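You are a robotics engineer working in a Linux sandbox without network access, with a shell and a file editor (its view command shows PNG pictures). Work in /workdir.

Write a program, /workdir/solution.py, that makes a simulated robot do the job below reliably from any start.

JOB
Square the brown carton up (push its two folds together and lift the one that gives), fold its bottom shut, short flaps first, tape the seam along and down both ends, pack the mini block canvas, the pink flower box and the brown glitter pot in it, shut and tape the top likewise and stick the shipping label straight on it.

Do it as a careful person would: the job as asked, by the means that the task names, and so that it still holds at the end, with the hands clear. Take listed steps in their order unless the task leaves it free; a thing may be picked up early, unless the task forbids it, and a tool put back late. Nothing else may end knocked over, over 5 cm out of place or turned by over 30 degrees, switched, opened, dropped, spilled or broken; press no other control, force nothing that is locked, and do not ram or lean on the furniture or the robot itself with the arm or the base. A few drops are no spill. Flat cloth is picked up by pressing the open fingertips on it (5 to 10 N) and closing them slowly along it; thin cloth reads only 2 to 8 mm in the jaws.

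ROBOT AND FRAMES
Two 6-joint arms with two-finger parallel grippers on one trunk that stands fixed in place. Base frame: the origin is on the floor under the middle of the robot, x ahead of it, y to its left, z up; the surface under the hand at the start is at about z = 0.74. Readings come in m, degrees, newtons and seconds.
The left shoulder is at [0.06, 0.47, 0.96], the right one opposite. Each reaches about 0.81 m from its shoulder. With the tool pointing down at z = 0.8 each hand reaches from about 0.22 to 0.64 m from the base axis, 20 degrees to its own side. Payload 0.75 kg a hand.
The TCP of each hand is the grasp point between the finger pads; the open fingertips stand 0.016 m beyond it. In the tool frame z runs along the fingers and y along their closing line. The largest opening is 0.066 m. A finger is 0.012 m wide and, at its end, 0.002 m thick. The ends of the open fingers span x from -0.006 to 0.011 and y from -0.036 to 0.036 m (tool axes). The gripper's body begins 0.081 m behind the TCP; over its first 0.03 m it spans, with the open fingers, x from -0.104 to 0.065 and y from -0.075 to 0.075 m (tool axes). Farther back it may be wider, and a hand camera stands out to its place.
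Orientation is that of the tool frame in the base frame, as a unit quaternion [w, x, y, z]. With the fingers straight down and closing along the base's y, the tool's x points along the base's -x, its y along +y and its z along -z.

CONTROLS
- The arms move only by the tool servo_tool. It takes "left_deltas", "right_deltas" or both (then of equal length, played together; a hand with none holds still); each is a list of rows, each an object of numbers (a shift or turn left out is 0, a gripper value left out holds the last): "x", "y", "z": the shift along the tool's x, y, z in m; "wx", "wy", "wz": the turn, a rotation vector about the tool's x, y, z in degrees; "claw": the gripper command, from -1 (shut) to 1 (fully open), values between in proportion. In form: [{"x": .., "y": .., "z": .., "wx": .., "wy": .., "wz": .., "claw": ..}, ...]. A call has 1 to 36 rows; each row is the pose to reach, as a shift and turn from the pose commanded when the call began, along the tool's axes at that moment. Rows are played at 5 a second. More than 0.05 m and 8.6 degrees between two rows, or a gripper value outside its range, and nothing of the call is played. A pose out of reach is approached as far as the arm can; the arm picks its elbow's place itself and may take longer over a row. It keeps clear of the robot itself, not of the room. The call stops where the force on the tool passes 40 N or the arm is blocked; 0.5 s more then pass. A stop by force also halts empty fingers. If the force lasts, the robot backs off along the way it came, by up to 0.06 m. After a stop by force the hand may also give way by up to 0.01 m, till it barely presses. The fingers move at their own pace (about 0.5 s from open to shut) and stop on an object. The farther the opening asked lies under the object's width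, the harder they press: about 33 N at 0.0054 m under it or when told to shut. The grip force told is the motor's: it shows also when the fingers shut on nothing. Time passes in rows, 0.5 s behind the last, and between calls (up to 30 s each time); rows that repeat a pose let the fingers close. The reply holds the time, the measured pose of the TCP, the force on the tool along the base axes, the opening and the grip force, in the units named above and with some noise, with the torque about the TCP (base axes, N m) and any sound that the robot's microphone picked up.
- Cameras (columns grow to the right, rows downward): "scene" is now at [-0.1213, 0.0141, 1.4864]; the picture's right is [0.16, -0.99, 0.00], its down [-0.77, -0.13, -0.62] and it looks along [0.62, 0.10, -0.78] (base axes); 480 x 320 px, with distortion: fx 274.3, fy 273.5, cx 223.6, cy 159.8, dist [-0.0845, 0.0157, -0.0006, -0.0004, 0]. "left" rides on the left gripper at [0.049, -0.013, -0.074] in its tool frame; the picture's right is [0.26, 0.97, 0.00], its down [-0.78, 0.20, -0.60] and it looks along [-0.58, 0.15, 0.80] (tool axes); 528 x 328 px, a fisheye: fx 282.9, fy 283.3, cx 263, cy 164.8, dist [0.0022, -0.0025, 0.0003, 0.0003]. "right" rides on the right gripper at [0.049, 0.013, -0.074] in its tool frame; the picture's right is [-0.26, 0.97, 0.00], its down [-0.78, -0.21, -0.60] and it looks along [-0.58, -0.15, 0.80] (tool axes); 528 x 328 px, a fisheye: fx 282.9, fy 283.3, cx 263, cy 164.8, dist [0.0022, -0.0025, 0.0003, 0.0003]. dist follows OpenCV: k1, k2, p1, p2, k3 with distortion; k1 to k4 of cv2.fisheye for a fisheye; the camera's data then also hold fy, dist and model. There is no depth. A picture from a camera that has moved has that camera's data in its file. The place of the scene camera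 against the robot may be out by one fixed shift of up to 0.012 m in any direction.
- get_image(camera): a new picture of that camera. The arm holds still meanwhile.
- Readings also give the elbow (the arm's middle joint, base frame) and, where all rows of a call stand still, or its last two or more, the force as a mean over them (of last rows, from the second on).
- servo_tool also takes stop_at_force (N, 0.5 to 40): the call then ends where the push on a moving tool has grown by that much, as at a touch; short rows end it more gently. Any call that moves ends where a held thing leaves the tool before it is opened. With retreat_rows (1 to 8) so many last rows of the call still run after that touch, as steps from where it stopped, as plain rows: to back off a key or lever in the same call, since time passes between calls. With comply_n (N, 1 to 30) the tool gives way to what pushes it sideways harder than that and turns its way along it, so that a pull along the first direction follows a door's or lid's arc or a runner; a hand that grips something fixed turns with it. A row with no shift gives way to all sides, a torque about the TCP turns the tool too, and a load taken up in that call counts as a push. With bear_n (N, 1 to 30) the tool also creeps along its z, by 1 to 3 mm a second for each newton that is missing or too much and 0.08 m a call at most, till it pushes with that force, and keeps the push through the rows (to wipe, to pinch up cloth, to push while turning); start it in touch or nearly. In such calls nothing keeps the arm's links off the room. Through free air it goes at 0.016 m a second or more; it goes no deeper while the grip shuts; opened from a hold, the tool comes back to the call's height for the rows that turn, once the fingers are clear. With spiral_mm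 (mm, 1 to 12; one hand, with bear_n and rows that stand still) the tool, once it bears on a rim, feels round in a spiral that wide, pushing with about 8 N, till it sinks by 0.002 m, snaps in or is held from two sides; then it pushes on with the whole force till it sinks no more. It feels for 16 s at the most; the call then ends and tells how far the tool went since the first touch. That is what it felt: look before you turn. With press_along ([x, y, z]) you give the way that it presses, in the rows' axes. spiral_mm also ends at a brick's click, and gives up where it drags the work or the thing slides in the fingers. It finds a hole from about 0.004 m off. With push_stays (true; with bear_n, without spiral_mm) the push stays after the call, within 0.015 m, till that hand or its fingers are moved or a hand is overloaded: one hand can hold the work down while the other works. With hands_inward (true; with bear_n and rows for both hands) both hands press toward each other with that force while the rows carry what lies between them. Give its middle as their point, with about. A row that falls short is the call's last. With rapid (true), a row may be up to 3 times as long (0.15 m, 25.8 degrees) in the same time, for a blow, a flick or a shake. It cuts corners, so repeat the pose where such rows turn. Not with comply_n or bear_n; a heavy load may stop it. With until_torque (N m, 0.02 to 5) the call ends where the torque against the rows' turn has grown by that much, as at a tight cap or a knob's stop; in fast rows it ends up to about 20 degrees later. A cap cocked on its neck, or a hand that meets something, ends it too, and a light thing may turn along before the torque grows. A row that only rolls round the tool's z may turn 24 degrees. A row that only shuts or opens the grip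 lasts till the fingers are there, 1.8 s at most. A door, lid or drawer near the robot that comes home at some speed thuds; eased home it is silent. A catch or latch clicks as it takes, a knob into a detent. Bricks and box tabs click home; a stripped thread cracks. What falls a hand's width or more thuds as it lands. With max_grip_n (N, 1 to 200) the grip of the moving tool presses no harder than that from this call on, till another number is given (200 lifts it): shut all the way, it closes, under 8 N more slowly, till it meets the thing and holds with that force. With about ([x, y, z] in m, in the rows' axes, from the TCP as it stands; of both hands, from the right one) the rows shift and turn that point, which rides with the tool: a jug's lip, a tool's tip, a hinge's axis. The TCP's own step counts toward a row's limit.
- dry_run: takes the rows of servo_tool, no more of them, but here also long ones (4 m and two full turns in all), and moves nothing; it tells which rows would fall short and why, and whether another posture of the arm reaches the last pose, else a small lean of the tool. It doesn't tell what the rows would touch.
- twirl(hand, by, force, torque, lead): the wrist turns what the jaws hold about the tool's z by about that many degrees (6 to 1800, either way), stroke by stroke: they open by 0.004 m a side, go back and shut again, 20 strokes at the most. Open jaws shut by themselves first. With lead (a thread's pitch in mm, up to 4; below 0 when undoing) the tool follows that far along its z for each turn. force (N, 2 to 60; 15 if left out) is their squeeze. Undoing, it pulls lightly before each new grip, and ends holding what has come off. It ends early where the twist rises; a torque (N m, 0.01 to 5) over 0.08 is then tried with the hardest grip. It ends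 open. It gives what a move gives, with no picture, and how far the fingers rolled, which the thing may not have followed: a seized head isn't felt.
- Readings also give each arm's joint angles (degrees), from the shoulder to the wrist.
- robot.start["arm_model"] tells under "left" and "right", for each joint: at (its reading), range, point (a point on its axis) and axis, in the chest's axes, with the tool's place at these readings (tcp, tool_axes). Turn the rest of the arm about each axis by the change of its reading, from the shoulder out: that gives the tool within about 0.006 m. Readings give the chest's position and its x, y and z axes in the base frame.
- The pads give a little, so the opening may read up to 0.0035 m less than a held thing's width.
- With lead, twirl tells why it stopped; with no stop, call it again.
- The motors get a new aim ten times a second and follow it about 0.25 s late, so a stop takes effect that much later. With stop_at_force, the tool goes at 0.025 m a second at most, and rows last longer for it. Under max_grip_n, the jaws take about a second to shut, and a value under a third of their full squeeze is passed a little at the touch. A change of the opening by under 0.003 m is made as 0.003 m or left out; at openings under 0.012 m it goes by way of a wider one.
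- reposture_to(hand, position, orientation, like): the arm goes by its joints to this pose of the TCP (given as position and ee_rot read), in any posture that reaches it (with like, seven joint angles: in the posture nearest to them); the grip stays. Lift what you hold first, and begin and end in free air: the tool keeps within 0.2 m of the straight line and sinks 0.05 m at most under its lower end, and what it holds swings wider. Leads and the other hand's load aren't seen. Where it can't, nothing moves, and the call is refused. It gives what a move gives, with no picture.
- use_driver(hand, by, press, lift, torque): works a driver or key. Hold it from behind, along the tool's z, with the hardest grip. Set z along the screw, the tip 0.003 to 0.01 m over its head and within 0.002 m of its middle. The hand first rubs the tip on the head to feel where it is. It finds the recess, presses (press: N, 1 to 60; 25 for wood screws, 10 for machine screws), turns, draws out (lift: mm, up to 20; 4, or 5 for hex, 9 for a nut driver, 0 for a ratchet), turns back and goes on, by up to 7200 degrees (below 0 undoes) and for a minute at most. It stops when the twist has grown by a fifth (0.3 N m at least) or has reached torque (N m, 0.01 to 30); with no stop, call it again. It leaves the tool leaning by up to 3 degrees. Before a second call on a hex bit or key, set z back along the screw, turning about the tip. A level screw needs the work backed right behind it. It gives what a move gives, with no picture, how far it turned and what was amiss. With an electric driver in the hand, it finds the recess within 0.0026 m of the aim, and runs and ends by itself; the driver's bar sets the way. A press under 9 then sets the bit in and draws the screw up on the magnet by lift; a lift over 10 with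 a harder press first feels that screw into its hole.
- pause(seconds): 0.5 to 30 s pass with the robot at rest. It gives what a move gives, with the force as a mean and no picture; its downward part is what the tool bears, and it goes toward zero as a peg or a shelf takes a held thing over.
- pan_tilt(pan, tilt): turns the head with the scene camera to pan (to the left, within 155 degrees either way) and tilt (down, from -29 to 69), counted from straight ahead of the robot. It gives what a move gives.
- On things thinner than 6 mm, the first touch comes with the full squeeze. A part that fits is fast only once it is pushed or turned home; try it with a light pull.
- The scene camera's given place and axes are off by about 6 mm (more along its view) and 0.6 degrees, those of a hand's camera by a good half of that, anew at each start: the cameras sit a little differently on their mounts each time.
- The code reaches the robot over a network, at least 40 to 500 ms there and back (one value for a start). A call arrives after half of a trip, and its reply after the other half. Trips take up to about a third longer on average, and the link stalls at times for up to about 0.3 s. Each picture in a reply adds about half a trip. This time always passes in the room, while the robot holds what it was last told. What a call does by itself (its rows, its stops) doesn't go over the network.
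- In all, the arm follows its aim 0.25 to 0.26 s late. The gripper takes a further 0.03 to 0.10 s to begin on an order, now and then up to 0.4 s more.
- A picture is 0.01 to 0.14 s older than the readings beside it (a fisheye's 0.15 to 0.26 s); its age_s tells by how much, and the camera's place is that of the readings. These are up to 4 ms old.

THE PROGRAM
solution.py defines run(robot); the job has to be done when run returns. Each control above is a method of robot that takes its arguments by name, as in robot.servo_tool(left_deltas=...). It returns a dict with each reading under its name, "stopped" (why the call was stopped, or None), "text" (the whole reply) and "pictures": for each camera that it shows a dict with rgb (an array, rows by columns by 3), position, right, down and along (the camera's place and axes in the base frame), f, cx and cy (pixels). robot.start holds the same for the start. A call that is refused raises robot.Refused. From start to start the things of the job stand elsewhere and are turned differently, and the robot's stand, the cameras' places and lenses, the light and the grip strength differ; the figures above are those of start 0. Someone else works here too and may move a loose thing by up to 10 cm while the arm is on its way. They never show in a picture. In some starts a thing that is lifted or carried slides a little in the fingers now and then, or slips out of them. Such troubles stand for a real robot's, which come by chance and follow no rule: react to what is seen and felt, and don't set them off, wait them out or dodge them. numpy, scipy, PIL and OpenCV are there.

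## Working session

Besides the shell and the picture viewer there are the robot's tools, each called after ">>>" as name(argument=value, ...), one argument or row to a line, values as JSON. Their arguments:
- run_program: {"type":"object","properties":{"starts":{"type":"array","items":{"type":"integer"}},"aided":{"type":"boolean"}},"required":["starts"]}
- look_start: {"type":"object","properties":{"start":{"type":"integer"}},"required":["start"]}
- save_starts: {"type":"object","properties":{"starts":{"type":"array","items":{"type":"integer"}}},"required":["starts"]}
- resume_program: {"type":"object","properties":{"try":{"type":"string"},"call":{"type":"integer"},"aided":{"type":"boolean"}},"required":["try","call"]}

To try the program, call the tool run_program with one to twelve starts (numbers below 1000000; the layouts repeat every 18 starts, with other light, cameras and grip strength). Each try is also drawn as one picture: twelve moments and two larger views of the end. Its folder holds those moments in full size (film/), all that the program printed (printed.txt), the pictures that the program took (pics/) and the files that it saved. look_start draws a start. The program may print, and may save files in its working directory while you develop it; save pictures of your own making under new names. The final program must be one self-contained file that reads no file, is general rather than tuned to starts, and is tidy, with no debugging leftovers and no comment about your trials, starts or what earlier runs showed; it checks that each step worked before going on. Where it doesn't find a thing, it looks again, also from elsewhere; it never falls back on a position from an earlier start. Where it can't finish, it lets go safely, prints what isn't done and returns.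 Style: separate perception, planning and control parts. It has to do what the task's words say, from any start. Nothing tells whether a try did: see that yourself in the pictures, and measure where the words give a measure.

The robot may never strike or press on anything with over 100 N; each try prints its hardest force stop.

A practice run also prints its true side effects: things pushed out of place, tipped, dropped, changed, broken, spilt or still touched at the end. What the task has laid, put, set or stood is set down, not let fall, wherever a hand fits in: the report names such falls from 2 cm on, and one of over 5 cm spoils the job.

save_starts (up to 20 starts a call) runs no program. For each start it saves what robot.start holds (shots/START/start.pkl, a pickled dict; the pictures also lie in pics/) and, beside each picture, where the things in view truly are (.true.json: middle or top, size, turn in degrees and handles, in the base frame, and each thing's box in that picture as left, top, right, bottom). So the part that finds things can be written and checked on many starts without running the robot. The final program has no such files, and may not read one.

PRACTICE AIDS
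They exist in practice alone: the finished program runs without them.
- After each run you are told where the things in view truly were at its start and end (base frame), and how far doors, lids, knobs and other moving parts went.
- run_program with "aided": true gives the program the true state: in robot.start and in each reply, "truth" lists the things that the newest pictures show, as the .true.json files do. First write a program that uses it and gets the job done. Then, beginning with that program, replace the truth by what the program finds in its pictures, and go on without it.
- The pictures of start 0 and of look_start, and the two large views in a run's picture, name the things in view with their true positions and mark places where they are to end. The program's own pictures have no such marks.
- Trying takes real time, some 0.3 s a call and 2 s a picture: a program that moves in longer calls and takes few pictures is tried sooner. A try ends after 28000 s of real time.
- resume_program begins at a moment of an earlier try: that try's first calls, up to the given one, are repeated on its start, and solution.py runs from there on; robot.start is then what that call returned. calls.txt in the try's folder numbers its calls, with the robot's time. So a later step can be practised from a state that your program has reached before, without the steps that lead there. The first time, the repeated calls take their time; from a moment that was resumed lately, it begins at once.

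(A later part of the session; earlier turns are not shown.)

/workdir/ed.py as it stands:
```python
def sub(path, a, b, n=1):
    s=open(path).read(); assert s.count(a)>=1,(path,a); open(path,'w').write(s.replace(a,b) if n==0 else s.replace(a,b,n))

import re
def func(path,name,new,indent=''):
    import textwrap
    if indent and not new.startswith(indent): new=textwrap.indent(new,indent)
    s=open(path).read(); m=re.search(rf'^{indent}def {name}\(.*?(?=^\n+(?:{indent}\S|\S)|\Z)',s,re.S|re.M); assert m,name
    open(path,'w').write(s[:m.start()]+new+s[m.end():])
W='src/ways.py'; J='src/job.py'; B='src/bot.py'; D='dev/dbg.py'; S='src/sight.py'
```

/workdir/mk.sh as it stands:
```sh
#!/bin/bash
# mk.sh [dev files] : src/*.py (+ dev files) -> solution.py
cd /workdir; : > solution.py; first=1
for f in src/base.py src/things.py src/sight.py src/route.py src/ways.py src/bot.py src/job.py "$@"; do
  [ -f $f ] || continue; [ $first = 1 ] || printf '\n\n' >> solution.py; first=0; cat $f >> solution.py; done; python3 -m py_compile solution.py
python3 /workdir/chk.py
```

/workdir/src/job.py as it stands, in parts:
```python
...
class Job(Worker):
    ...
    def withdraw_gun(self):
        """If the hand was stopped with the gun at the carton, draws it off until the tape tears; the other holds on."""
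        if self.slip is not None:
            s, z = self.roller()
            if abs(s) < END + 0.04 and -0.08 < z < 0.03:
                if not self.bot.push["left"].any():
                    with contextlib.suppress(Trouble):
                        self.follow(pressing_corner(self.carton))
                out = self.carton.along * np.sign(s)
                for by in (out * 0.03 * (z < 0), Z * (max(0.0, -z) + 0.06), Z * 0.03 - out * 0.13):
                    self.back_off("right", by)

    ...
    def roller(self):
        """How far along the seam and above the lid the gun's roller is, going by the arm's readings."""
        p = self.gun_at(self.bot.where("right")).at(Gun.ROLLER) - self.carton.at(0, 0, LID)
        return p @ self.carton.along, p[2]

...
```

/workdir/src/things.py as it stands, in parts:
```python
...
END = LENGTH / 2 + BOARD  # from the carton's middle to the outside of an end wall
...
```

```bash
cd /workdir; cat > e_tmp.py <<'EOF'
from ed import *
sub(J, '''        if self.slip is not None:
            s, z = self.roller()
            if abs(s) < END + 0.04''', '''        if self.slip is not None and not isinstance(self.carton, Flat):
            s, z = self.roller()
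            if abs(s) < END + 0.04''')
EOF
python3 e_tmp.py; rm e_tmp.py; grep -n "class Flat" -A32 src/things.py; sed -n 305,440p src/job.py
```

```text
133:class Flat(Placed):
134-    """The flat carton, by the middle of its outline on the table; its x axis points to the left fold."""
135-    FOLD, CREASE, HIGH, LOW = (LENGTH + WIDTH) / 2, (LENGTH - WIDTH) / 2, 0.0128, 0.0073
136-    colour, angle, up = "card", 0.0, "back"
137-
138-    @property
139-    def fold(self):
140-        return self.at((self.FOLD, 0, 0))
141-
142-    def nudged(self, x):
143-        return Flat(*super().nudged(x))
144-
145-    def solids(self):
146-        def sheet(near, far, half, heights):
147-            return self.at([(x, y, z) for x, top in zip((near, far), heights) for y in (-half, half) for z in (top - BOARD, top)])
148-        wall, flap, legs = self.FOLD + 0.0005, self.FOLD - 0.0026, LEGS + 0.0008
149-        level, sloping = (self.HIGH, self.HIGH), (self.HIGH, self.LOW)
150-        return [sheet(-flap, self.CREASE, legs, level), sheet(-wall, self.CREASE, LONG_HINGE, level),
151-                sheet(self.CREASE, flap, legs - BOARD, sloping), sheet(self.CREASE, wall, SHORT_HINGE, sloping),
152-                sheet(-self.CREASE, flap, legs, (BOARD, BOARD))]
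153-
154-    def creases(self):
155-        """The ends of the lines that show on its upper side."""
156-        lines = [((self.CREASE, -0.13, self.HIGH - 0.0005), (self.CREASE, 0.13, self.HIGH - 0.0005))]
157-        for s in (1, -1):
158-            lines.append(((-self.FOLD, s * LONG_HINGE, self.HIGH), (self.CREASE, s * LONG_HINGE, self.HIGH)))
159-            lines.append(((self.CREASE, s * SHORT_HINGE, self.HIGH), (self.FOLD, s * SHORT_HINGE, self.LOW)))
160-        return self.at(lines)
161-
162-    def blocks(self):
163-        return [Block.spanning((-self.FOLD, -LEGS, 0), (self.FOLD, LEGS, self.HIGH)).placed(self.p, self.R)]
164-
165-
    def square(self):
        """Squares the carton up. After a failure it is first pressed flat again, and the right fold is met higher or lower."""
        if self.failures:
            self.gape = max(self.gape, 0.0022 * (self.carton.angle > 0))
            self.drag_carton(Flat(at_height(self.carton.p + Y * 0.03 * sin(self.carton.angle), TABLE), self.carton.yaw))
        self.make_room()
        gape = self.gape + (0, 0.0007, -0.0007, 0.002, 0)[self.failures]
        options = [(abs(spot) * 3 + k / 10, spot, SQUARING_GOAL + by)
                   for spot in (0, 0.02, -0.02, 0.035, -0.035) for k, by in enumerate((ZERO, Y * 0.015, -Y * 0.012, -X * 0.015))]
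        spot, goal = self.choose(options, lambda *how: squaring(self.carton, *how), ("table", CARTON))
        plan, flat = self.begin(CARTON, lambda flat: squaring(flat, spot, goal, gape=gape)), self.carton
        try:
            self.follow(plan[:1])
            lifts = [self.feel_table(hand, plan[1].ways[hand][0]) for hand in HANDS]
            self.open_up(flat, squaring(flat, spot, goal, lifts, gape)[2:])
            self.note(CARTON, Carton.opened(goal, 90, 88))
        finally:
            self.let_go()
            self.recognise(flat, *(Carton.opened(goal, 90, angle) for angle in range(15, 101, 8)))
        if self.carton.angle < 68:
            raise Trouble("the carton does not stay square")

    def open_up(self, flat, plan):
        try:
            self.follow(plan[:3], despite=STRAINING)
            if self.sure(Carton.opened(flat.fold, flat.yaw, 30), tilted(flat, 12), flat) < 0.1:
                raise Trouble("the right fold does not give")
            self.follow(plan[3:], despite=STRAINING)
        except Trouble:
            self.back_off("left", Z * 0.005, heading(flat.yaw) * 0.04 + Z * 0.05)
            self.follow(unhooking(self.bot.aim("right"), flat.yaw), despite=SPRINGING)
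            raise

    def feel_table(self, hand, pose):
        """How much higher than reckoned the table is for a hand that should just touch it in this pose."""
        self.follow([leg(**{hand: shifted(pose, Z * 0.01)}, step=0.012, hold=2)])
        force = self.bot.now[hand + "_ft_force"][2]
        for z in np.arange(0.006, -0.012, -0.002):
            self.follow([leg(**{hand: shifted(pose, Z * z)}, hold=1)])
            rise = self.bot.now[hand + "_ft_force"][2] - max(force, 3)
            if rise > 7:
                return max(self.bot.where(hand).p[2] - pose.p[2], z + rise / 4500)
        raise Trouble(f"the {hand} hand does not feel the table")

    def shift_carton(self, up, site, least=-0.5):
        """Lifts the carton by its ends and sets it down at a site, with that side up; not if that is worth less than least."""
        carton = self.find(CARTON)
        value, (goal, *how) = best_hug(self.planner, carton, up, site)
        if value < least:
            return False
        plan = self.begin(CARTON, lambda carton: hugging(carton, goal, *how))
        try:
            self.follow(plan)
            self.note(CARTON, goal)
        finally:
            self.let_go()
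            self.recognise(goal, carton._replace(angle=90))
        return True

    def turn_over(self):
        """Gives the carton a quarter turn; if the hands hardly reach for that, they first bring it to a better place."""
        up = NEXT_UP[self.carton.up]
        site = LYING if up == "front" else FOLDING
        if self.shift_carton(up, site, 0.2):
            return
        if up == "front":
            self.shift_carton("bottom", FOLDING)
        elif apart(self.carton.p, LYING_SPOT) > 0.04:
            self.drag_carton(Carton.resting(LYING_SPOT, 92, self.carton.up, self.carton.angle, self.carton.flaps))
        if not self.shift_carton(up, site):
            raise Trouble("the hands have no room or no reach to turn the carton over")

    def turn_up(self, up):
        for _ in range(5):
            if self.carton.up != up:
                self.turn_over()
        if self.carton.up != up:
            raise Trouble("the carton does not turn over")

    def straighten(self, site):
        """Brings the carton to a site, which also squares it, unless it stands square and well placed there already."""
        carton = self.find(CARTON)
        astray = min(apart(carton.p, place) for place in site.places) > 0.04
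        if astray or abs(carton.angle - 90) > 5 or suitability(self.planner, carton, site) < 0.35:
            self.shift_carton(carton.up, site)

    def short_flaps(self):
        return dict(zip(HANDS, self.carton.flaps[self.carton.upper, "short"]))

    def note_short_flap(self, side, angle):
        return self.note(CARTON, self.carton.folded("short", *{**self.short_flaps(), side: angle}.values()))

    def push_short_flap(self, side):
        """Pushes a short flap in; where it jams, the carton shears or slides instead."""
        self.follow(self.begin(CARTON, lambda carton: folding_short(carton, side)), despite=SPRINGING)
        old = self.note_short_flap(side, 45)
        carton = self.recognise(*(old._replace(angle=angle) for angle in ((60, 75, 90, 105, 120) if old.limp else [90])))
        if moved(old, carton) > 0.04 or abs(carton.angle - 89) > 5:
            self.note_short_flap(side, 0)
            raise Trouble(f"the {side} short flap does not give")
        self.note(CARTON, carton._replace(angle=90))
        self.note_short_flap(side, 55)

    def fold_short_flaps(self):
        """Pushes each short flap in and creases it, unless that has been done."""
        self.straighten(FOLDING)
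        for side in HANDS:
            if self.short_flaps()[side] < 50:
                self.push_short_flap(side)
        self.park("left")
        for side in reversed(HANDS):
            if self.short_flaps()[side] < 90:
                self.follow(self.begin(CARTON, lambda carton: creasing(carton, SIDE[side]))[1:], despite=SPRINGING)
                self.note_short_flap(side, 96)
        self.park()
        carton, shot = self.find(CARTON), self.shot("scene")
        angles = [short_flap_angle(shot, carton, SIDE[side]) for side in HANDS]
        if min(angles) < 85 and self.failures < 2:
            self.note(CARTON, carton.folded("short", *angles))
            raise Trouble("a short flap does not stay folded")

    def fold_long_flaps(self):
        self.straighten(TAPING)
        self.follow(self.begin(CARTON, folding_long)[1:], despite=SPRINGING)
        old = self.note(CARTON, self.carton.folded("long", 48, 48))
        self.park()
        carton = self.find(CARTON)
        doubt = 0.3 * (moved(old, carton) > 0.03)
        if self.sure(carton, carton.folded("long", 0, 48), carton.folded("long", 0, 0)) < doubt:
            self.note(CARTON, carton.folded("long", 0, 0))
            raise Trouble("the long flaps are not folded in")

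    def hold_shut(self):
        self.follow(self.begin(CARTON, pressing_shut))
        if self.bot.where("left").p[2] - self.bot.aim("left").p[2] > 0.01:
            raise Trouble("the long flaps do not go down")
```

```bash
cd /workdir && ./mk.sh && cp solution.py old/final_142.py && rm -rf old/src142 && cp -r src old/src142 && awk 'length>130' solution.py | wc -l; grep -n -i "truth\|open(\|pickle\|debug\|start [0-9]" solution.py; grep -c "" solution.py; grep -n "print(" solution.py; python3 -m pyflakes solution.py 2>/dev/null | head
```

```text
0
2616
2614:            print(f"Stopped, because {trouble}. Not done: " + ", ".join(words for words, *_ in steps[k:]) + ".")
2616:    print("The job is done.")
```

>>> run_program(
  starts=[223,224,225,226,227,229,230,231,232,233,234,235],
  aided=false,
)

```text
start 223: the program ran to its end; ended at 1185 s after 643 calls; force stops 0; side effects: none; picture: runs/142_start223/film.png
truly, at the start (base frame, m): mini block canvas middle [0.516, 0.05, 0.757], turned -101.0 degrees; brown carton inside top [0.386, -0.116, 0.823], turned -97.0 degrees; pink flower box middle [0.45, 0.194, 0.757], turned 22.0 degrees; brown glitter pot middle [0.358, 0.074, 0.76], turned -139.0 degrees; shipping label middle [0.584, 0.172, 0.815], turned -79.0 degrees; brown carton back bottom flap middle [0.319, -0.268, 0.751], turned to 0.0 degrees (shut 90.0, open 0.0); brown carton front bottom flap middle [0.34, -0.11, 0.742], turned to 0.0 degrees (shut 90.0, open 0.0); brown carton left bottom flap middle [0.347, -0.08, 0.748], turned to 0.0 degrees (shut 90.0, open 0.0); brown carton back wall middle [0.414, -0.281, 0.751], turned to 178.0 degrees (shut 90.0, open 0.0); brown carton left wall middle [0.439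, -0.093, 0.748], turned to 2.0 degrees (shut 90.0, open 0.0); brown carton back top flap middle [0.51, -0.293, 0.751], turned to 0.0 degrees (shut 90.0, open 0.0); brown carton left top flap middle [0.531, -0.105, 0.748], turned to 0.0 degrees (shut 90.0, open 0.0); brown carton front top flap middle [0.531, -0.135, 0.742], turned to 0.0 degrees (shut 90.0, open 0.0); label feeder middle [0.61, 0.177, 0.777], turned -79.0 degrees
truly, at the end (base frame, m): brown carton middle [0.463, -0.155, 0.797], turned -68.0 degrees; shipping label middle [0.352, -0.197, 0.855], turned -158.0 degrees; red tape gun middle [0.474, -0.488, 0.769], turned 3.0 degrees; brown carton right top flap middle [0.414, -0.255, 0.846], turned to 95.1 degrees (shut 90.0, open 0.0); brown carton right wall middle [0.43, -0.292, 0.797], turned to 87.6 degrees (shut 90.0, open 0.0); brown carton back top flap middle [0.352, -0.207, 0.853], turned to 90.3 degrees (shut 90.0, open 0.0); brown carton back wall middle [0.314, -0.222, 0.797], turned to 92.4 degrees (shut 90.0, open 0.0); brown carton front top flap middle [0.425, -0.17, 0.853], turned to 90.3 degrees (shut 90.0, open 0.0); label feeder middle [0.61, 0.177, 0.777], turned -79.0 degrees; brown carton left top flap middle [0.363, -0.122, 0.847], turned to 92.9 degrees (shut 90.0, open 0.0); brown carton left wall middle [0.346, -0.085, 0.797], turned to 87.6 degrees (shut 90.0, open 0.0)
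truly, parts that move: brown carton back bottom flap turns from 90 (shut) to 0 (open) degrees: 0 at the start, 0 to 90.4 on the way, 90.1 at the end; brown carton front bottom flap turns from 90 (shut) to 0 (open) degrees: 0 at the start, 0 to 90.4 on the way, 90 at the end; brown carton left bottom flap turns from 90 (shut) to 0 (open) degrees: 0 at the start, 0 to 162.8 on the way, 89.8 at the end; brown carton back wall turns from 90 (shut) to 0 (open) degrees: 178 at the start, 45 to 178 on the way, 92.4 at the end; brown carton left wall turns from 90 (shut) to 0 (open) degrees: 2 at the start, 2 to 135 on the way, 87.6 at the end; brown carton back top flap turns from 90 (shut) to 0 (open) degrees: 0 at the start, -1.8 to 90.4 on the way, 90.3 at the end; brown carton left top flap turns from 90 (shut) to 0 (open) degrees: 0 at the start, 0 to 161.4 on the way, 92.9 at the end; brown carton front top flap turns from 90 (shut) to 0 (open) degrees: 0 at the start, -0.3 to 90.4 on the way, 90.3 at the end
The job is done.

start 224: the program ran to its end; ended at 702 s after 366 calls; force stops 1, the hardest at 40 N; side effects: none; picture: runs/142_start224/film.png
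truly, at the start (base frame, m): brown carton middle [0.398, -0.131, 0.742], turned -56.0 degrees; mini block canvas middle [0.378, 0.075, 0.757], turned 105.0 degrees; brown carton inside top [0.357, -0.159, 0.823], turned -56.0 degrees; pink flower box middle [0.366, 0.199, 0.757], turned 122.0 degrees; brown glitter pot middle [0.486, 0.058, 0.76], turned -24.0 degrees; shipping label middle [0.595, 0.144, 0.815], turned -64.0 degrees; brown carton left bottom flap middle [0.305, -0.158, 0.748], turned to 0.0 degrees (shut 90.0, open 0.0); brown carton left wall middle [0.382, -0.106, 0.748], turned to 2.0 degrees (shut 90.0, open 0.0); brown carton front bottom flap middle [0.318, -0.185, 0.742], turned to 0.0 degrees (shut 90.0, open 0.0); brown carton left top flap middle [0.458, -0.055, 0.748], turned to 0.0 degrees (shut 90.0, open 0.0); brown carton front top flap middle [0.478, -0.078, 0.742], turned to 0.0 degrees (shut 90.0, open 0.0); brown carton back bottom flap middle [0.407, -0.318, 0.751], turned to 0.0 degrees (shut 90.0, open 0.0); brown carton back wall middle [0.487, -0.264, 0.751], turned to 178.0 degrees (shut 90.0, open 0.0); label feeder middle [0.618, 0.155, 0.777], turned -64.0 degrees; brown carton back top flap middle [0.567, -0.211, 0.751], turned to 0.0 degrees (shut 90.0, open 0.0)
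truly, at the end (base frame, m): brown carton middle [0.33, -0.214, 0.876], turned -67.0 degrees; mini block canvas middle [0.462, 0.248, 0.757], turned 31.0 degrees; brown carton inside top [0.405, -0.182, 0.926], turned -67.0 degrees; pink flower box middle [0.366, 0.199, 0.757], turned 122.0 degrees; brown glitter pot middle [0.341, 0.285, 0.76], turned -86.0 degrees; shipping label middle [0.595, 0.144, 0.815], turned -64.0 degrees; red tape gun middle [0.308, -0.582, 0.767], turned 74.0 degrees; brown carton right wall middle [0.449, -0.289, 0.876], turned to 87.6 degrees (shut 90.0, open 0.0); brown carton right bottom flap middle [0.435, -0.251, 0.923], turned to 97.7 degrees (shut 90.0, open 0.0); brown carton front bottom flap middle [0.36, -0.201, 0.956], turned to 53.5 degrees (shut 90.0, open 0.0); brown carton right top flap middle [0.449, -0.289, 0.784], turned to -0.0 degrees (shut 90.0, open 0.0); brown carton back bottom flap middle [0.453, -0.17, 0.956], turned to 53.4 degrees (shut 90.0, open 0.0); brown carton front top flap middle [0.33, -0.214, 0.78], turned to 1.3 degrees (shut 90.0, open 0.0); brown carton left bottom flap middle [0.377, -0.12, 0.923], turned to 98.0 degrees (shut 90.0, open 0.0); brown carton back wall middle [0.483, -0.157, 0.876], turned to 92.4 degrees (shut 90.0, open 0.0); brown carton left wall middle [0.363, -0.082, 0.876], turned to 87.6 degrees (shut 90.0, open 0.0)
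truly, parts that move: brown carton left bottom flap turns from 90 (shut) to 0 (open) degrees: 0 at the start, 0 to 166.9 on the way, 98 at the end; brown carton left wall turns from 90 (shut) to 0 (open) degrees: 2 at the start, 2 to 135 on the way, 87.6 at the end; brown carton front bottom flap turns from 90 (shut) to 0 (open) degrees: 0 at the start, -0.3 to 90.5 on the way, 53.5 at the end; brown carton left top flap turns from 90 (shut) to 0 (open) degrees: 0 at the start, 0 to 0 on the way, -0 at the end; brown carton front top flap turns from 90 (shut) to 0 (open) degrees: 0 at the start, -2.3 to 1.5 on the way, 1.3 at the end; brown carton back bottom flap turns from 90 (shut) to 0 (open) degrees: 0 at the start, -1.3 to 90.5 on the way, 53.4 at the end; brown carton back wall turns from 90 (shut) to 0 (open) degrees: 178 at the start, 45 to 178 on the way, 92.4 at the end; brown carton back top flap turns from 90 (shut) to 0 (open) degrees: 0 at the start, 0 to 4.8 on the way, 0.6 at the end
Stopped, because the right hand gets no hold of the tape gun. Not done: tape the bottom, turn it over, pack the mini block canvas, pack the pink flower box, pack the brown glitter pot, fold the short top flaps, fold the long top flaps, tape the top, take the label, stick the label on.

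start 225: the program ran to its end; ended at 1259 s after 640 calls; force stops 0; side effects: none; picture: runs/142_start225/film.png
truly, at the start (base frame, m): brown carton middle [0.435, -0.09, 0.742], turned -90.0 degrees; mini block canvas middle [0.35, 0.1, 0.757], turned -87.0 degrees; brown carton inside top [0.385, -0.09, 0.823], turned -90.0 degrees; pink flower box middle [0.408, 0.21, 0.757], turned -159.0 degrees; brown glitter pot middle [0.517, 0.065, 0.76], turned 143.0 degrees; shipping label middle [0.545, 0.175, 0.815], turned -90.0 degrees; brown carton front bottom flap middle [0.339, -0.09, 0.742], turned to 0.0 degrees (shut 90.0, open 0.0); brown carton left bottom flap middle [0.343, -0.06, 0.748], turned to 0.0 degrees (shut 90.0, open 0.0); brown carton back bottom flap middle [0.339, -0.25, 0.751], turned to 0.0 degrees (shut 90.0, open 0.0); brown carton left wall middle [0.435, -0.06, 0.748], turned to 2.0 degrees (shut 90.0, open 0.0); brown carton back wall middle [0.435, -0.25, 0.751], turned to 178.0 degrees (shut 90.0, open 0.0); label feeder middle [0.571, 0.175, 0.777], turned -90.0 degrees; brown carton left top flap middle [0.527, -0.06, 0.748], turned to 0.0 degrees (shut 90.0, open 0.0); brown carton front top flap middle [0.531, -0.09, 0.742], turned to 0.0 degrees (shut 90.0, open 0.0); brown carton back top flap middle [0.531, -0.25, 0.751], turned to 0.0 degrees (shut 90.0, open 0.0)
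truly, at the end (base frame, m): brown carton middle [0.462, -0.158, 0.797], turned -68.0 degrees; shipping label middle [0.356, -0.202, 0.855], turned -157.0 degrees; red tape gun middle [0.467, -0.506, 0.769], turned 4.0 degrees; brown carton right top flap middle [0.413, -0.258, 0.846], turned to 95.1 degrees (shut 90.0, open 0.0); brown carton right wall middle [0.43, -0.295, 0.797], turned to 87.9 degrees (shut 90.0, open 0.0); brown carton back top flap middle [0.35, -0.21, 0.853], turned to 90.4 degrees (shut 90.0, open 0.0); brown carton back wall middle [0.313, -0.225, 0.797], turned to 92.1 degrees (shut 90.0, open 0.0); label feeder middle [0.571, 0.175, 0.777], turned -90.0 degrees; brown carton front top flap middle [0.424, -0.174, 0.853], turned to 90.4 degrees (shut 90.0, open 0.0); brown carton left top flap middle [0.362, -0.125, 0.845], turned to 96.2 degrees (shut 90.0, open 0.0); brown carton left wall middle [0.345, -0.088, 0.797], turned to 87.9 degrees (shut 90.0, open 0.0)
truly, parts that move: brown carton front bottom flap turns from 90 (shut) to 0 (open) degrees: 0 at the start, -0.5 to 90.5 on the way, 90 at the end; brown carton left bottom flap turns from 90 (shut) to 0 (open) degrees: 0 at the start, 0 to 166.6 on the way, 89.8 at the end; brown carton back bottom flap turns from 90 (shut) to 0 (open) degrees: 0 at the start, -0.9 to 90.5 on the way, 90.1 at the end; brown carton left wall turns from 90 (shut) to 0 (open) degrees: 2 at the start, 2 to 135 on the way, 87.9 at the end; brown carton back wall turns from 90 (shut) to 0 (open) degrees: 178 at the start, 45 to 178 on the way, 92.1 at the end; brown carton left top flap turns from 90 (shut) to 0 (open) degrees: 0 at the start, 0 to 163.9 on the way, 96.2 at the end; brown carton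 front top flap turns from 90 (shut) to 0 (open) degrees: 0 at the start, -0.7 to 90.5 on the way, 90.4 at the end; brown carton back top flap turns from 90 (shut) to 0 (open) degrees: 0 at the start, -1.8 to 90.5 on the way, 90.4 at the end
The job is done.

start 226: the program ran to its end; ended at 1371 s after 707 calls; force stops 0; side effects: none; picture: runs/142_start226/film.png
truly, at the start (base frame, m): brown carton middle [0.435, -0.09, 0.742], turned -90.0 degrees; mini block canvas middle [0.344, 0.134, 0.757], turned -97.0 degrees; brown carton inside top [0.385, -0.09, 0.823], turned -90.0 degrees; pink flower box middle [0.387, 0.254, 0.757], turned 86.0 degrees; brown glitter pot middle [0.45, 0.155, 0.76], turned 126.0 degrees; shipping label middle [0.545, 0.175, 0.815], turned -90.0 degrees; label feeder middle [0.571, 0.175, 0.777], turned -90.0 degrees; brown carton left bottom flap middle [0.343, -0.06, 0.748], turned to 0.0 degrees (shut 90.0, open 0.0); brown carton front bottom flap middle [0.339, -0.09, 0.742], turned to 0.0 degrees (shut 90.0, open 0.0); brown carton back bottom flap middle [0.339, -0.25, 0.751], turned to 0.0 degrees (shut 90.0, open 0.0); brown carton left wall middle [0.435, -0.06, 0.748], turned to 2.0 degrees (shut 90.0, open 0.0); brown carton back wall middle [0.435, -0.25, 0.751], turned to 178.0 degrees (shut 90.0, open 0.0); brown carton left top flap middle [0.527, -0.06, 0.748], turned to 0.0 degrees (shut 90.0, open 0.0); brown carton front top flap middle [0.531, -0.09, 0.742], turned to 0.0 degrees (shut 90.0, open 0.0); brown carton back top flap middle [0.531, -0.25, 0.751], turned to 0.0 degrees (shut 90.0, open 0.0)
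truly, at the end (base frame, m): brown carton middle [0.465, -0.155, 0.797], turned -68.0 degrees; shipping label middle [0.357, -0.199, 0.855], turned -157.0 degrees; red tape gun middle [0.467, -0.513, 0.769], turned 9.0 degrees; brown carton right top flap middle [0.416, -0.255, 0.846], turned to 95.1 degrees (shut 90.0, open 0.0); brown carton right wall middle [0.433, -0.292, 0.797], turned to 87.6 degrees (shut 90.0, open 0.0); brown carton back top flap middle [0.354, -0.207, 0.853], turned to 90.3 degrees (shut 90.0, open 0.0); brown carton back wall middle [0.316, -0.222, 0.797], turned to 92.4 degrees (shut 90.0, open 0.0); label feeder middle [0.571, 0.175, 0.777], turned -90.0 degrees; brown carton front top flap middle [0.428, -0.17, 0.853], turned to 90.4 degrees (shut 90.0, open 0.0); brown carton left top flap middle [0.365, -0.122, 0.844], turned to 96.7 degrees (shut 90.0, open 0.0); brown carton left wall middle [0.348, -0.085, 0.797], turned to 87.6 degrees (shut 90.0, open 0.0)
truly, parts that move: brown carton left bottom flap turns from 90 (shut) to 0 (open) degrees: 0 at the start, 0 to 166.7 on the way, 89.7 at the end; brown carton front bottom flap turns from 90 (shut) to 0 (open) degrees: 0 at the start, 0 to 90.5 on the way, 90 at the end; brown carton back bottom flap turns from 90 (shut) to 0 (open) degrees: 0 at the start, 0 to 90.5 on the way, 90 at the end; brown carton left wall turns from 90 (shut) to 0 (open) degrees: 2 at the start, 2 to 135 on the way, 87.6 at the end; brown carton back wall turns from 90 (shut) to 0 (open) degrees: 178 at the start, 45 to 178 on the way, 92.4 at the end; brown carton left top flap turns from 90 (shut) to 0 (open) degrees: 0 at the start, 0 to 165 on the way, 96.7 at the end; brown carton front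 top flap turns from 90 (shut) to 0 (open) degrees: 0 at the start, -1.1 to 90.5 on the way, 90.4 at the end; brown carton back top flap turns from 90 (shut) to 0 (open) degrees: 0 at the start, -1.8 to 90.4 on the way, 90.3 at the end
The job is done.

start 227: the program ran to its end; ended at 1188 s after 631 calls; force stops 0; side effects: none; picture: runs/142_start227/film.png
truly, at the start (base frame, m): brown carton middle [0.385, -0.14, 0.742], turned -90.0 degrees; mini block canvas middle [0.359, 0.153, 0.757], turned -93.0 degrees; brown carton inside top [0.335, -0.14, 0.823], turned -90.0 degrees; pink flower box middle [0.273, 0.181, 0.757], turned 6.0 degrees; brown glitter pot middle [0.399, 0.065, 0.76], turned -119.0 degrees; shipping label middle [0.495, 0.125, 0.815], turned -90.0 degrees; label feeder middle [0.521, 0.125, 0.777], turned -90.0 degrees; brown carton left bottom flap middle [0.293, -0.11, 0.748], turned to 0.0 degrees (shut 90.0, open 0.0); brown carton left wall middle [0.385, -0.11, 0.748], turned to 2.0 degrees (shut 90.0, open 0.0); brown carton front bottom flap middle [0.289, -0.14, 0.742], turned to 0.0 degrees (shut 90.0, open 0.0); brown carton left top flap middle [0.477, -0.11, 0.748], turned to 0.0 degrees (shut 90.0, open 0.0); brown carton back bottom flap middle [0.289, -0.3, 0.751], turned to 0.0 degrees (shut 90.0, open 0.0); brown carton front top flap middle [0.481, -0.14, 0.742], turned to 0.0 degrees (shut 90.0, open 0.0); brown carton back wall middle [0.385, -0.3, 0.751], turned to 178.0 degrees (shut 90.0, open 0.0); brown carton back top flap middle [0.481, -0.3, 0.751], turned to 0.0 degrees (shut 90.0, open 0.0)
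truly, at the end (base frame, m): brown carton middle [0.458, -0.18, 0.797], turned -70.0 degrees; shipping label middle [0.351, -0.218, 0.855], turned -159.0 degrees; red tape gun middle [0.432, -0.566, 0.769], turned 11.0 degrees; brown carton right top flap middle [0.405, -0.279, 0.844], turned to 96.9 degrees (shut 90.0, open 0.0); brown carton right wall middle [0.42, -0.317, 0.797], turned to 87.6 degrees (shut 90.0, open 0.0); brown carton back top flap middle [0.345, -0.229, 0.853], turned to 90.4 degrees (shut 90.0, open 0.0); brown carton back wall middle [0.306, -0.243, 0.797], turned to 92.4 degrees (shut 90.0, open 0.0); label feeder middle [0.521, 0.125, 0.777], turned -90.0 degrees; brown carton front top flap middle [0.419, -0.194, 0.853], turned to 90.4 degrees (shut 90.0, open 0.0); brown carton left top flap middle [0.359, -0.144, 0.844], turned to 97.0 degrees (shut 90.0, open 0.0)
truly, parts that move: brown carton left bottom flap turns from 90 (shut) to 0 (open) degrees: 0 at the start, 0 to 170.2 on the way, 89.7 at the end; brown carton left wall turns from 90 (shut) to 0 (open) degrees: 2 at the start, 2 to 135 on the way, 87.6 at the end; brown carton front bottom flap turns from 90 (shut) to 0 (open) degrees: 0 at the start, -0.3 to 90.5 on the way, 90 at the end; brown carton left top flap turns from 90 (shut) to 0 (open) degrees: 0 at the start, 0 to 167.4 on the way, 97 at the end; brown carton back bottom flap turns from 90 (shut) to 0 (open) degrees: 0 at the start, -1.3 to 90.5 on the way, 90 at the end; brown carton front top flap turns from 90 (shut) to 0 (open) degrees: 0 at the start, -0.9 to 90.5 on the way, 90.4 at the end; brown carton back wall turns from 90 (shut) to 0 (open) degrees: 178 at the start, 45 to 178 on the way, 92.4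 at the end; brown carton back top flap turns from 90 (shut) to 0 (open) degrees: 0 at the start, -1.8 to 90.5 on the way, 90.4 at the end
The job is done.

start 229: the program ran to its end; ended at 1361 s after 697 calls; force stops 0; side effects: none; picture: runs/142_start229/film.png
truly, at the start (base frame, m): brown carton middle [0.385, -0.14, 0.742], turned -90.0 degrees; mini block canvas middle [0.3, 0.05, 0.757], turned -87.0 degrees; brown carton inside top [0.335, -0.14, 0.823], turned -90.0 degrees; pink flower box middle [0.394, 0.137, 0.757], turned 79.0 degrees; brown glitter pot middle [0.405, 0.025, 0.76], turned -90.0 degrees; shipping label middle [0.495, 0.125, 0.815], turned -90.0 degrees; brown carton back top flap middle [0.481, -0.3, 0.751], turned to 0.0 degrees (shut 90.0, open 0.0); brown carton back wall middle [0.385, -0.3, 0.751], turned to 178.0 degrees (shut 90.0, open 0.0); brown carton front top flap middle [0.481, -0.14, 0.742], turned to 0.0 degrees (shut 90.0, open 0.0); label feeder middle [0.521, 0.125, 0.777], turned -90.0 degrees; brown carton back bottom flap middle [0.289, -0.3, 0.751], turned to 0.0 degrees (shut 90.0, open 0.0); brown carton left top flap middle [0.477, -0.11, 0.748], turned to 0.0 degrees (shut 90.0, open 0.0); brown carton left wall middle [0.385, -0.11, 0.748], turned to 2.0 degrees (shut 90.0, open 0.0); carton leaflet middle [0.709, -0.22, 0.873], turned -90.0 degrees; brown carton left bottom flap middle [0.293, -0.11, 0.748], turned to 0.0 degrees (shut 90.0, open 0.0); brown carton front bottom flap middle [0.289, -0.14, 0.742], turned to 0.0 degrees (shut 90.0, open 0.0)
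truly, at the end (base frame, m): brown carton middle [0.465, -0.175, 0.797], turned -68.0 degrees; shipping label middle [0.358, -0.22, 0.855], turned -159.0 degrees; red tape gun middle [0.422, -0.564, 0.769], turned 7.0 degrees; brown carton right top flap middle [0.416, -0.275, 0.844], turned to 97.1 degrees (shut 90.0, open 0.0); brown carton right wall middle [0.432, -0.312, 0.797], turned to 87.6 degrees (shut 90.0, open 0.0); brown carton back top flap middle [0.354, -0.226, 0.853], turned to 90.4 degrees (shut 90.0, open 0.0); brown carton back wall middle [0.316, -0.241, 0.797], turned to 92.4 degrees (shut 90.0, open 0.0); label feeder middle [0.521, 0.125, 0.777], turned -90.0 degrees; brown carton front top flap middle [0.427, -0.19, 0.853], turned to 90.4 degrees (shut 90.0, open 0.0); brown carton left top flap middle [0.365, -0.141, 0.846], turned to 94.1 degrees (shut 90.0, open 0.0); brown carton left wall middle [0.349, -0.104, 0.797], turned to 87.6 degrees (shut 90.0, open 0.0)
truly, parts that move: brown carton back top flap turns from 90 (shut) to 0 (open) degrees: 0 at the start, -1.8 to 90.5 on the way, 90.4 at the end; brown carton back wall turns from 90 (shut) to 0 (open) degrees: 178 at the start, 45 to 178 on the way, 92.4 at the end; brown carton front top flap turns from 90 (shut) to 0 (open) degrees: 0 at the start, -1.5 to 90.4 on the way, 90.4 at the end; brown carton back bottom flap turns from 90 (shut) to 0 (open) degrees: 0 at the start, -0.6 to 90.5 on the way, 90 at the end; brown carton left top flap turns from 90 (shut) to 0 (open) degrees: 0 at the start, 0 to 163.7 on the way, 94.1 at the end; brown carton left wall turns from 90 (shut) to 0 (open) degrees: 2 at the start, 2 to 135 on the way, 87.6 at the end; brown carton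 left bottom flap turns from 90 (shut) to 0 (open) degrees: 0 at the start, 0 to 169.2 on the way, 89.7 at the end; brown carton front bottom flap turns from 90 (shut) to 0 (open) degrees: 0 at the start, -0.1 to 90.5 on the way, 90 at the end
The job is done.

start 230: the program ran to its end; ended at 1862 s after 899 calls; force stops 0; side effects: none; picture: runs/142_start230/film.png
truly, at the start (base frame, m): mini block canvas middle [0.342, 0.115, 0.757], turned -80.0 degrees; brown carton inside top [0.395, -0.087, 0.823], turned -109.0 degrees; pink flower box middle [0.476, 0.231, 0.757], turned 53.0 degrees; brown glitter pot middle [0.446, 0.129, 0.76], turned 141.0 degrees; shipping label middle [0.598, 0.183, 0.815], turned -107.0 degrees; brown carton left bottom flap middle [0.364, -0.044, 0.748], turned to 0.0 degrees (shut 90.0, open 0.0); brown carton front bottom flap middle [0.35, -0.072, 0.742], turned to 0.0 degrees (shut 90.0, open 0.0); brown carton back bottom flap middle [0.298, -0.223, 0.751], turned to 0.0 degrees (shut 90.0, open 0.0); brown carton left wall middle [0.451, -0.074, 0.748], turned to 2.0 degrees (shut 90.0, open 0.0); brown carton back wall middle [0.39, -0.254, 0.751], turned to 178.0 degrees (shut 90.0, open 0.0); brown carton left top flap middle [0.539, -0.105, 0.748], turned to 0.0 degrees (shut 90.0, open 0.0); brown carton front top flap middle [0.533, -0.134, 0.742], turned to 0.0 degrees (shut 90.0, open 0.0); label feeder middle [0.623, 0.175, 0.777], turned -107.0 degrees; brown carton back top flap middle [0.481, -0.285, 0.751], turned to 0.0 degrees (shut 90.0, open 0.0)
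truly, at the end (base frame, m): brown carton middle [0.462, -0.158, 0.797], turned -68.0 degrees; shipping label middle [0.353, -0.202, 0.855], turned -158.0 degrees; red tape gun middle [0.468, -0.478, 0.769], turned 13.0 degrees; brown carton right top flap middle [0.412, -0.258, 0.845], turned to 96.0 degrees (shut 90.0, open 0.0); brown carton right wall middle [0.428, -0.295, 0.797], turned to 87.6 degrees (shut 90.0, open 0.0); brown carton back top flap middle [0.35, -0.209, 0.853], turned to 90.4 degrees (shut 90.0, open 0.0); brown carton back wall middle [0.312, -0.224, 0.797], turned to 92.4 degrees (shut 90.0, open 0.0); brown carton front top flap middle [0.424, -0.172, 0.853], turned to 90.4 degrees (shut 90.0, open 0.0); label feeder middle [0.623, 0.175, 0.777], turned -107.0 degrees; brown carton left top flap middle [0.362, -0.123, 0.844], turned to 97.7 degrees (shut 90.0, open 0.0); brown carton left wall middle [0.346, -0.087, 0.797], turned to 87.6 degrees (shut 90.0, open 0.0)
truly, parts that move: brown carton left bottom flap turns from 90 (shut) to 0 (open) degrees: 0 at the start, 0 to 171 on the way, 89.7 at the end; brown carton front bottom flap turns from 90 (shut) to 0 (open) degrees: 0 at the start, -0.3 to 90.5 on the way, 90 at the end; brown carton back bottom flap turns from 90 (shut) to 0 (open) degrees: 0 at the start, -1 to 90.5 on the way, 90 at the end; brown carton left wall turns from 90 (shut) to 0 (open) degrees: 2 at the start, 2 to 135 on the way, 87.6 at the end; brown carton back wall turns from 90 (shut) to 0 (open) degrees: 178 at the start, 45 to 178 on the way, 92.4 at the end; brown carton left top flap turns from 90 (shut) to 0 (open) degrees: 0 at the start, 0 to 168 on the way, 97.7 at the end; brown carton front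 top flap turns from 90 (shut) to 0 (open) degrees: 0 at the start, -0.1 to 90.5 on the way, 90.4 at the end; brown carton back top flap turns from 90 (shut) to 0 (open) degrees: 0 at the start, -1.8 to 90.5 on the way, 90.4 at the end
The job is done.

start 231: the program ran to its end; ended at 1246 s after 660 calls; force stops 0; side effects: none; picture: runs/142_start231/film.png
truly, at the start (base frame, m): brown carton middle [0.425, -0.116, 0.742], turned -74.0 degrees; mini block canvas middle [0.351, 0.064, 0.757], turned -97.0 degrees; brown carton inside top [0.377, -0.129, 0.823], turned -74.0 degrees; pink flower box middle [0.327, 0.186, 0.757], turned -151.0 degrees; brown glitter pot middle [0.449, 0.071, 0.76], turned 72.0 degrees; shipping label middle [0.533, 0.184, 0.815], turned -79.0 degrees; brown carton front bottom flap middle [0.332, -0.142, 0.742], turned to 0.0 degrees (shut 90.0, open 0.0); brown carton left bottom flap middle [0.328, -0.112, 0.748], turned to 0.0 degrees (shut 90.0, open 0.0); brown carton back bottom flap middle [0.376, -0.296, 0.751], turned to 0.0 degrees (shut 90.0, open 0.0); brown carton left wall middle [0.417, -0.087, 0.748], turned to 2.0 degrees (shut 90.0, open 0.0); brown carton back wall middle [0.468, -0.269, 0.751], turned to 178.0 degrees (shut 90.0, open 0.0); brown carton left top flap middle [0.506, -0.061, 0.748], turned to 0.0 degrees (shut 90.0, open 0.0); brown carton front top flap middle [0.518, -0.089, 0.742], turned to 0.0 degrees (shut 90.0, open 0.0); brown carton back top flap middle [0.561, -0.243, 0.751], turned to 0.0 degrees (shut 90.0, open 0.0); label feeder middle [0.558, 0.189, 0.777], turned -79.0 degrees; carton leaflet middle [0.735, -0.188, 0.873], turned -87.0 degrees
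truly, at the end (base frame, m): brown carton middle [0.464, -0.173, 0.797], turned -69.0 degrees; shipping label middle [0.356, -0.211, 0.855], turned -158.0 degrees; red tape gun middle [0.453, -0.518, 0.769], turned 7.0 degrees; brown carton right top flap middle [0.414, -0.272, 0.845], turned to 95.5 degrees (shut 90.0, open 0.0); brown carton right wall middle [0.43, -0.31, 0.797], turned to 87.6 degrees (shut 90.0, open 0.0); brown carton back top flap middle [0.352, -0.223, 0.853], turned to 90.4 degrees (shut 90.0, open 0.0); brown carton back wall middle [0.314, -0.238, 0.797], turned to 92.4 degrees (shut 90.0, open 0.0); label feeder middle [0.558, 0.189, 0.777], turned -79.0 degrees; brown carton front top flap middle [0.426, -0.187, 0.853], turned to 90.4 degrees (shut 90.0, open 0.0); brown carton left top flap middle [0.365, -0.138, 0.846], turned to 94.0 degrees (shut 90.0, open 0.0)
truly, parts that move: brown carton front bottom flap turns from 90 (shut) to 0 (open) degrees: 0 at the start, -0.3 to 90.5 on the way, 90.1 at the end; brown carton left bottom flap turns from 90 (shut) to 0 (open) degrees: 0 at the start, 0 to 170.3 on the way, 89.7 at the end; brown carton back bottom flap turns from 90 (shut) to 0 (open) degrees: 0 at the start, -1.1 to 90.5 on the way, 90.1 at the end; brown carton left wall turns from 90 (shut) to 0 (open) degrees: 2 at the start, 2 to 135 on the way, 87.6 at the end; brown carton back wall turns from 90 (shut) to 0 (open) degrees: 178 at the start, 45 to 178 on the way, 92.4 at the end; brown carton left top flap turns from 90 (shut) to 0 (open) degrees: 0 at the start, 0 to 164.2 on the way, 94 at the end; brown carton front top flap turns from 90 (shut) to 0 (open) degrees: 0 at the start, -1.8 to 90.4 on the way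, 90.4 at the end; brown carton back top flap turns from 90 (shut) to 0 (open) degrees: 0 at the start, -1.8 to 90.4 on the way, 90.4 at the end
The job is done.

start 232: the program ran to its end; ended at 744 s after 393 calls; force stops 0; side effects: none; picture: runs/142_start232/film.png
truly, at the start (base frame, m): brown carton middle [0.363, -0.181, 0.742], turned -79.0 degrees; mini block canvas middle [0.36, 0.059, 0.757], turned 124.0 degrees; brown carton inside top [0.315, -0.19, 0.823], turned -79.0 degrees; pink flower box middle [0.332, 0.204, 0.757], turned 126.0 degrees; brown glitter pot middle [0.481, 0.001, 0.76], turned 33.0 degrees; shipping label middle [0.555, 0.129, 0.815], turned -73.0 degrees; brown carton left wall middle [0.358, -0.151, 0.748], turned to 2.0 degrees (shut 90.0, open 0.0); brown carton left bottom flap middle [0.267, -0.169, 0.748], turned to 0.0 degrees (shut 90.0, open 0.0); brown carton front bottom flap middle [0.269, -0.199, 0.742], turned to 0.0 degrees (shut 90.0, open 0.0); brown carton back wall middle [0.394, -0.338, 0.751], turned to 178.0 degrees (shut 90.0, open 0.0); brown carton left top flap middle [0.449, -0.133, 0.748], turned to 0.0 degrees (shut 90.0, open 0.0); brown carton front top flap middle [0.458, -0.162, 0.742], turned to 0.0 degrees (shut 90.0, open 0.0); brown carton back bottom flap middle [0.299, -0.356, 0.751], turned to 0.0 degrees (shut 90.0, open 0.0); brown carton back top flap middle [0.488, -0.319, 0.751], turned to 0.0 degrees (shut 90.0, open 0.0); red tape gun middle [0.418, -0.522, 0.769], turned 24.0 degrees; carton leaflet middle [0.713, -0.241, 0.873], turned -93.0 degrees
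truly, at the end (base frame, m): brown carton middle [0.302, -0.239, 0.876], turned -65.0 degrees; mini block canvas middle [0.457, 0.245, 0.757], turned 30.0 degrees; brown carton inside top [0.376, -0.204, 0.926], turned -65.0 degrees; pink flower box middle [0.332, 0.204, 0.757], turned 126.0 degrees; brown glitter pot middle [0.341, 0.321, 0.76], turned 73.0 degrees; shipping label middle [0.555, 0.129, 0.815], turned -73.0 degrees; brown carton right wall middle [0.424, -0.308, 0.876], turned to 87.8 degrees (shut 90.0, open 0.0); brown carton right bottom flap middle [0.408, -0.271, 0.924], turned to 95.8 degrees (shut 90.0, open 0.0); brown carton front bottom flap middle [0.331, -0.225, 0.956], turned to 53.5 degrees (shut 90.0, open 0.0); brown carton right top flap middle [0.424, -0.308, 0.784], turned to 0.6 degrees (shut 90.0, open 0.0); red tape gun middle [0.537, -0.595, 0.767], turned 139.0 degrees; brown carton back bottom flap middle [0.423, -0.189, 0.956], turned to 53.4 degrees (shut 90.0, open 0.0); brown carton front top flap middle [0.303, -0.238, 0.78], turned to 1.5 degrees (shut 90.0, open 0.0); brown carton left bottom flap middle [0.346, -0.142, 0.922], turned to 98.1 degrees (shut 90.0, open 0.0); brown carton back wall middle [0.453, -0.175, 0.876], turned to 92.2 degrees (shut 90.0, open 0.0); label feeder middle [0.579, 0.136, 0.777], turned -73.0 degrees
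truly, parts that move: brown carton left wall turns from 90 (shut) to 0 (open) degrees: 2 at the start, 2 to 135 on the way, 87.8 at the end; brown carton left bottom flap turns from 90 (shut) to 0 (open) degrees: 0 at the start, 0 to 168.6 on the way, 98.1 at the end; brown carton front bottom flap turns from 90 (shut) to 0 (open) degrees: 0 at the start, 0 to 90.5 on the way, 53.5 at the end; brown carton back wall turns from 90 (shut) to 0 (open) degrees: 178 at the start, 45 to 178 on the way, 92.2 at the end; brown carton left top flap turns from 90 (shut) to 0 (open) degrees: 0 at the start, 0 to 0 on the way, -0 at the end; brown carton front top flap turns from 90 (shut) to 0 (open) degrees: 0 at the start, -2.2 to 1.5 on the way, 1.5 at the end; brown carton back bottom flap turns from 90 (shut) to 0 (open) degrees: 0 at the start, -0.3 to 90.5 on the way, 53.4 at the end; brown carton back top flap turns from 90 (shut) to 0 (open) degrees: 0 at the start, 0 to 5.4 on the way, 1.1 at the end
Stopped, because the tape gun is nowhere to be seen. Not done: tape the bottom, turn it over, pack the mini block canvas, pack the pink flower box, pack the brown glitter pot, fold the short top flaps, fold the long top flaps, tape the top, take the label, stick the label on.

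start 233: the program ran to its end; ended at 1166 s after 630 calls; force stops 0; side effects: none; picture: runs/142_start233/film.png
truly, at the start (base frame, m): brown carton middle [0.435, -0.09, 0.742], turned -90.0 degrees; mini block canvas middle [0.448, 0.184, 0.757], turned 164.0 degrees; brown carton inside top [0.385, -0.09, 0.823], turned -90.0 degrees; pink flower box middle [0.35, 0.2, 0.757], turned -94.0 degrees; brown glitter pot middle [0.315, 0.11, 0.76], turned 0.0 degrees; shipping label middle [0.545, 0.175, 0.815], turned -90.0 degrees; brown carton left bottom flap middle [0.343, -0.06, 0.748], turned to 0.0 degrees (shut 90.0, open 0.0); brown carton front bottom flap middle [0.339, -0.09, 0.742], turned to 0.0 degrees (shut 90.0, open 0.0); brown carton left wall middle [0.435, -0.06, 0.748], turned to 2.0 degrees (shut 90.0, open 0.0); brown carton back bottom flap middle [0.339, -0.25, 0.751], turned to 0.0 degrees (shut 90.0, open 0.0); brown carton back wall middle [0.435, -0.25, 0.751], turned to 178.0 degrees (shut 90.0, open 0.0); brown carton left top flap middle [0.527, -0.06, 0.748], turned to 0.0 degrees (shut 90.0, open 0.0); brown carton front top flap middle [0.531, -0.09, 0.742], turned to 0.0 degrees (shut 90.0, open 0.0); brown carton back top flap middle [0.531, -0.25, 0.751], turned to 0.0 degrees (shut 90.0, open 0.0); label feeder middle [0.571, 0.175, 0.777], turned -90.0 degrees
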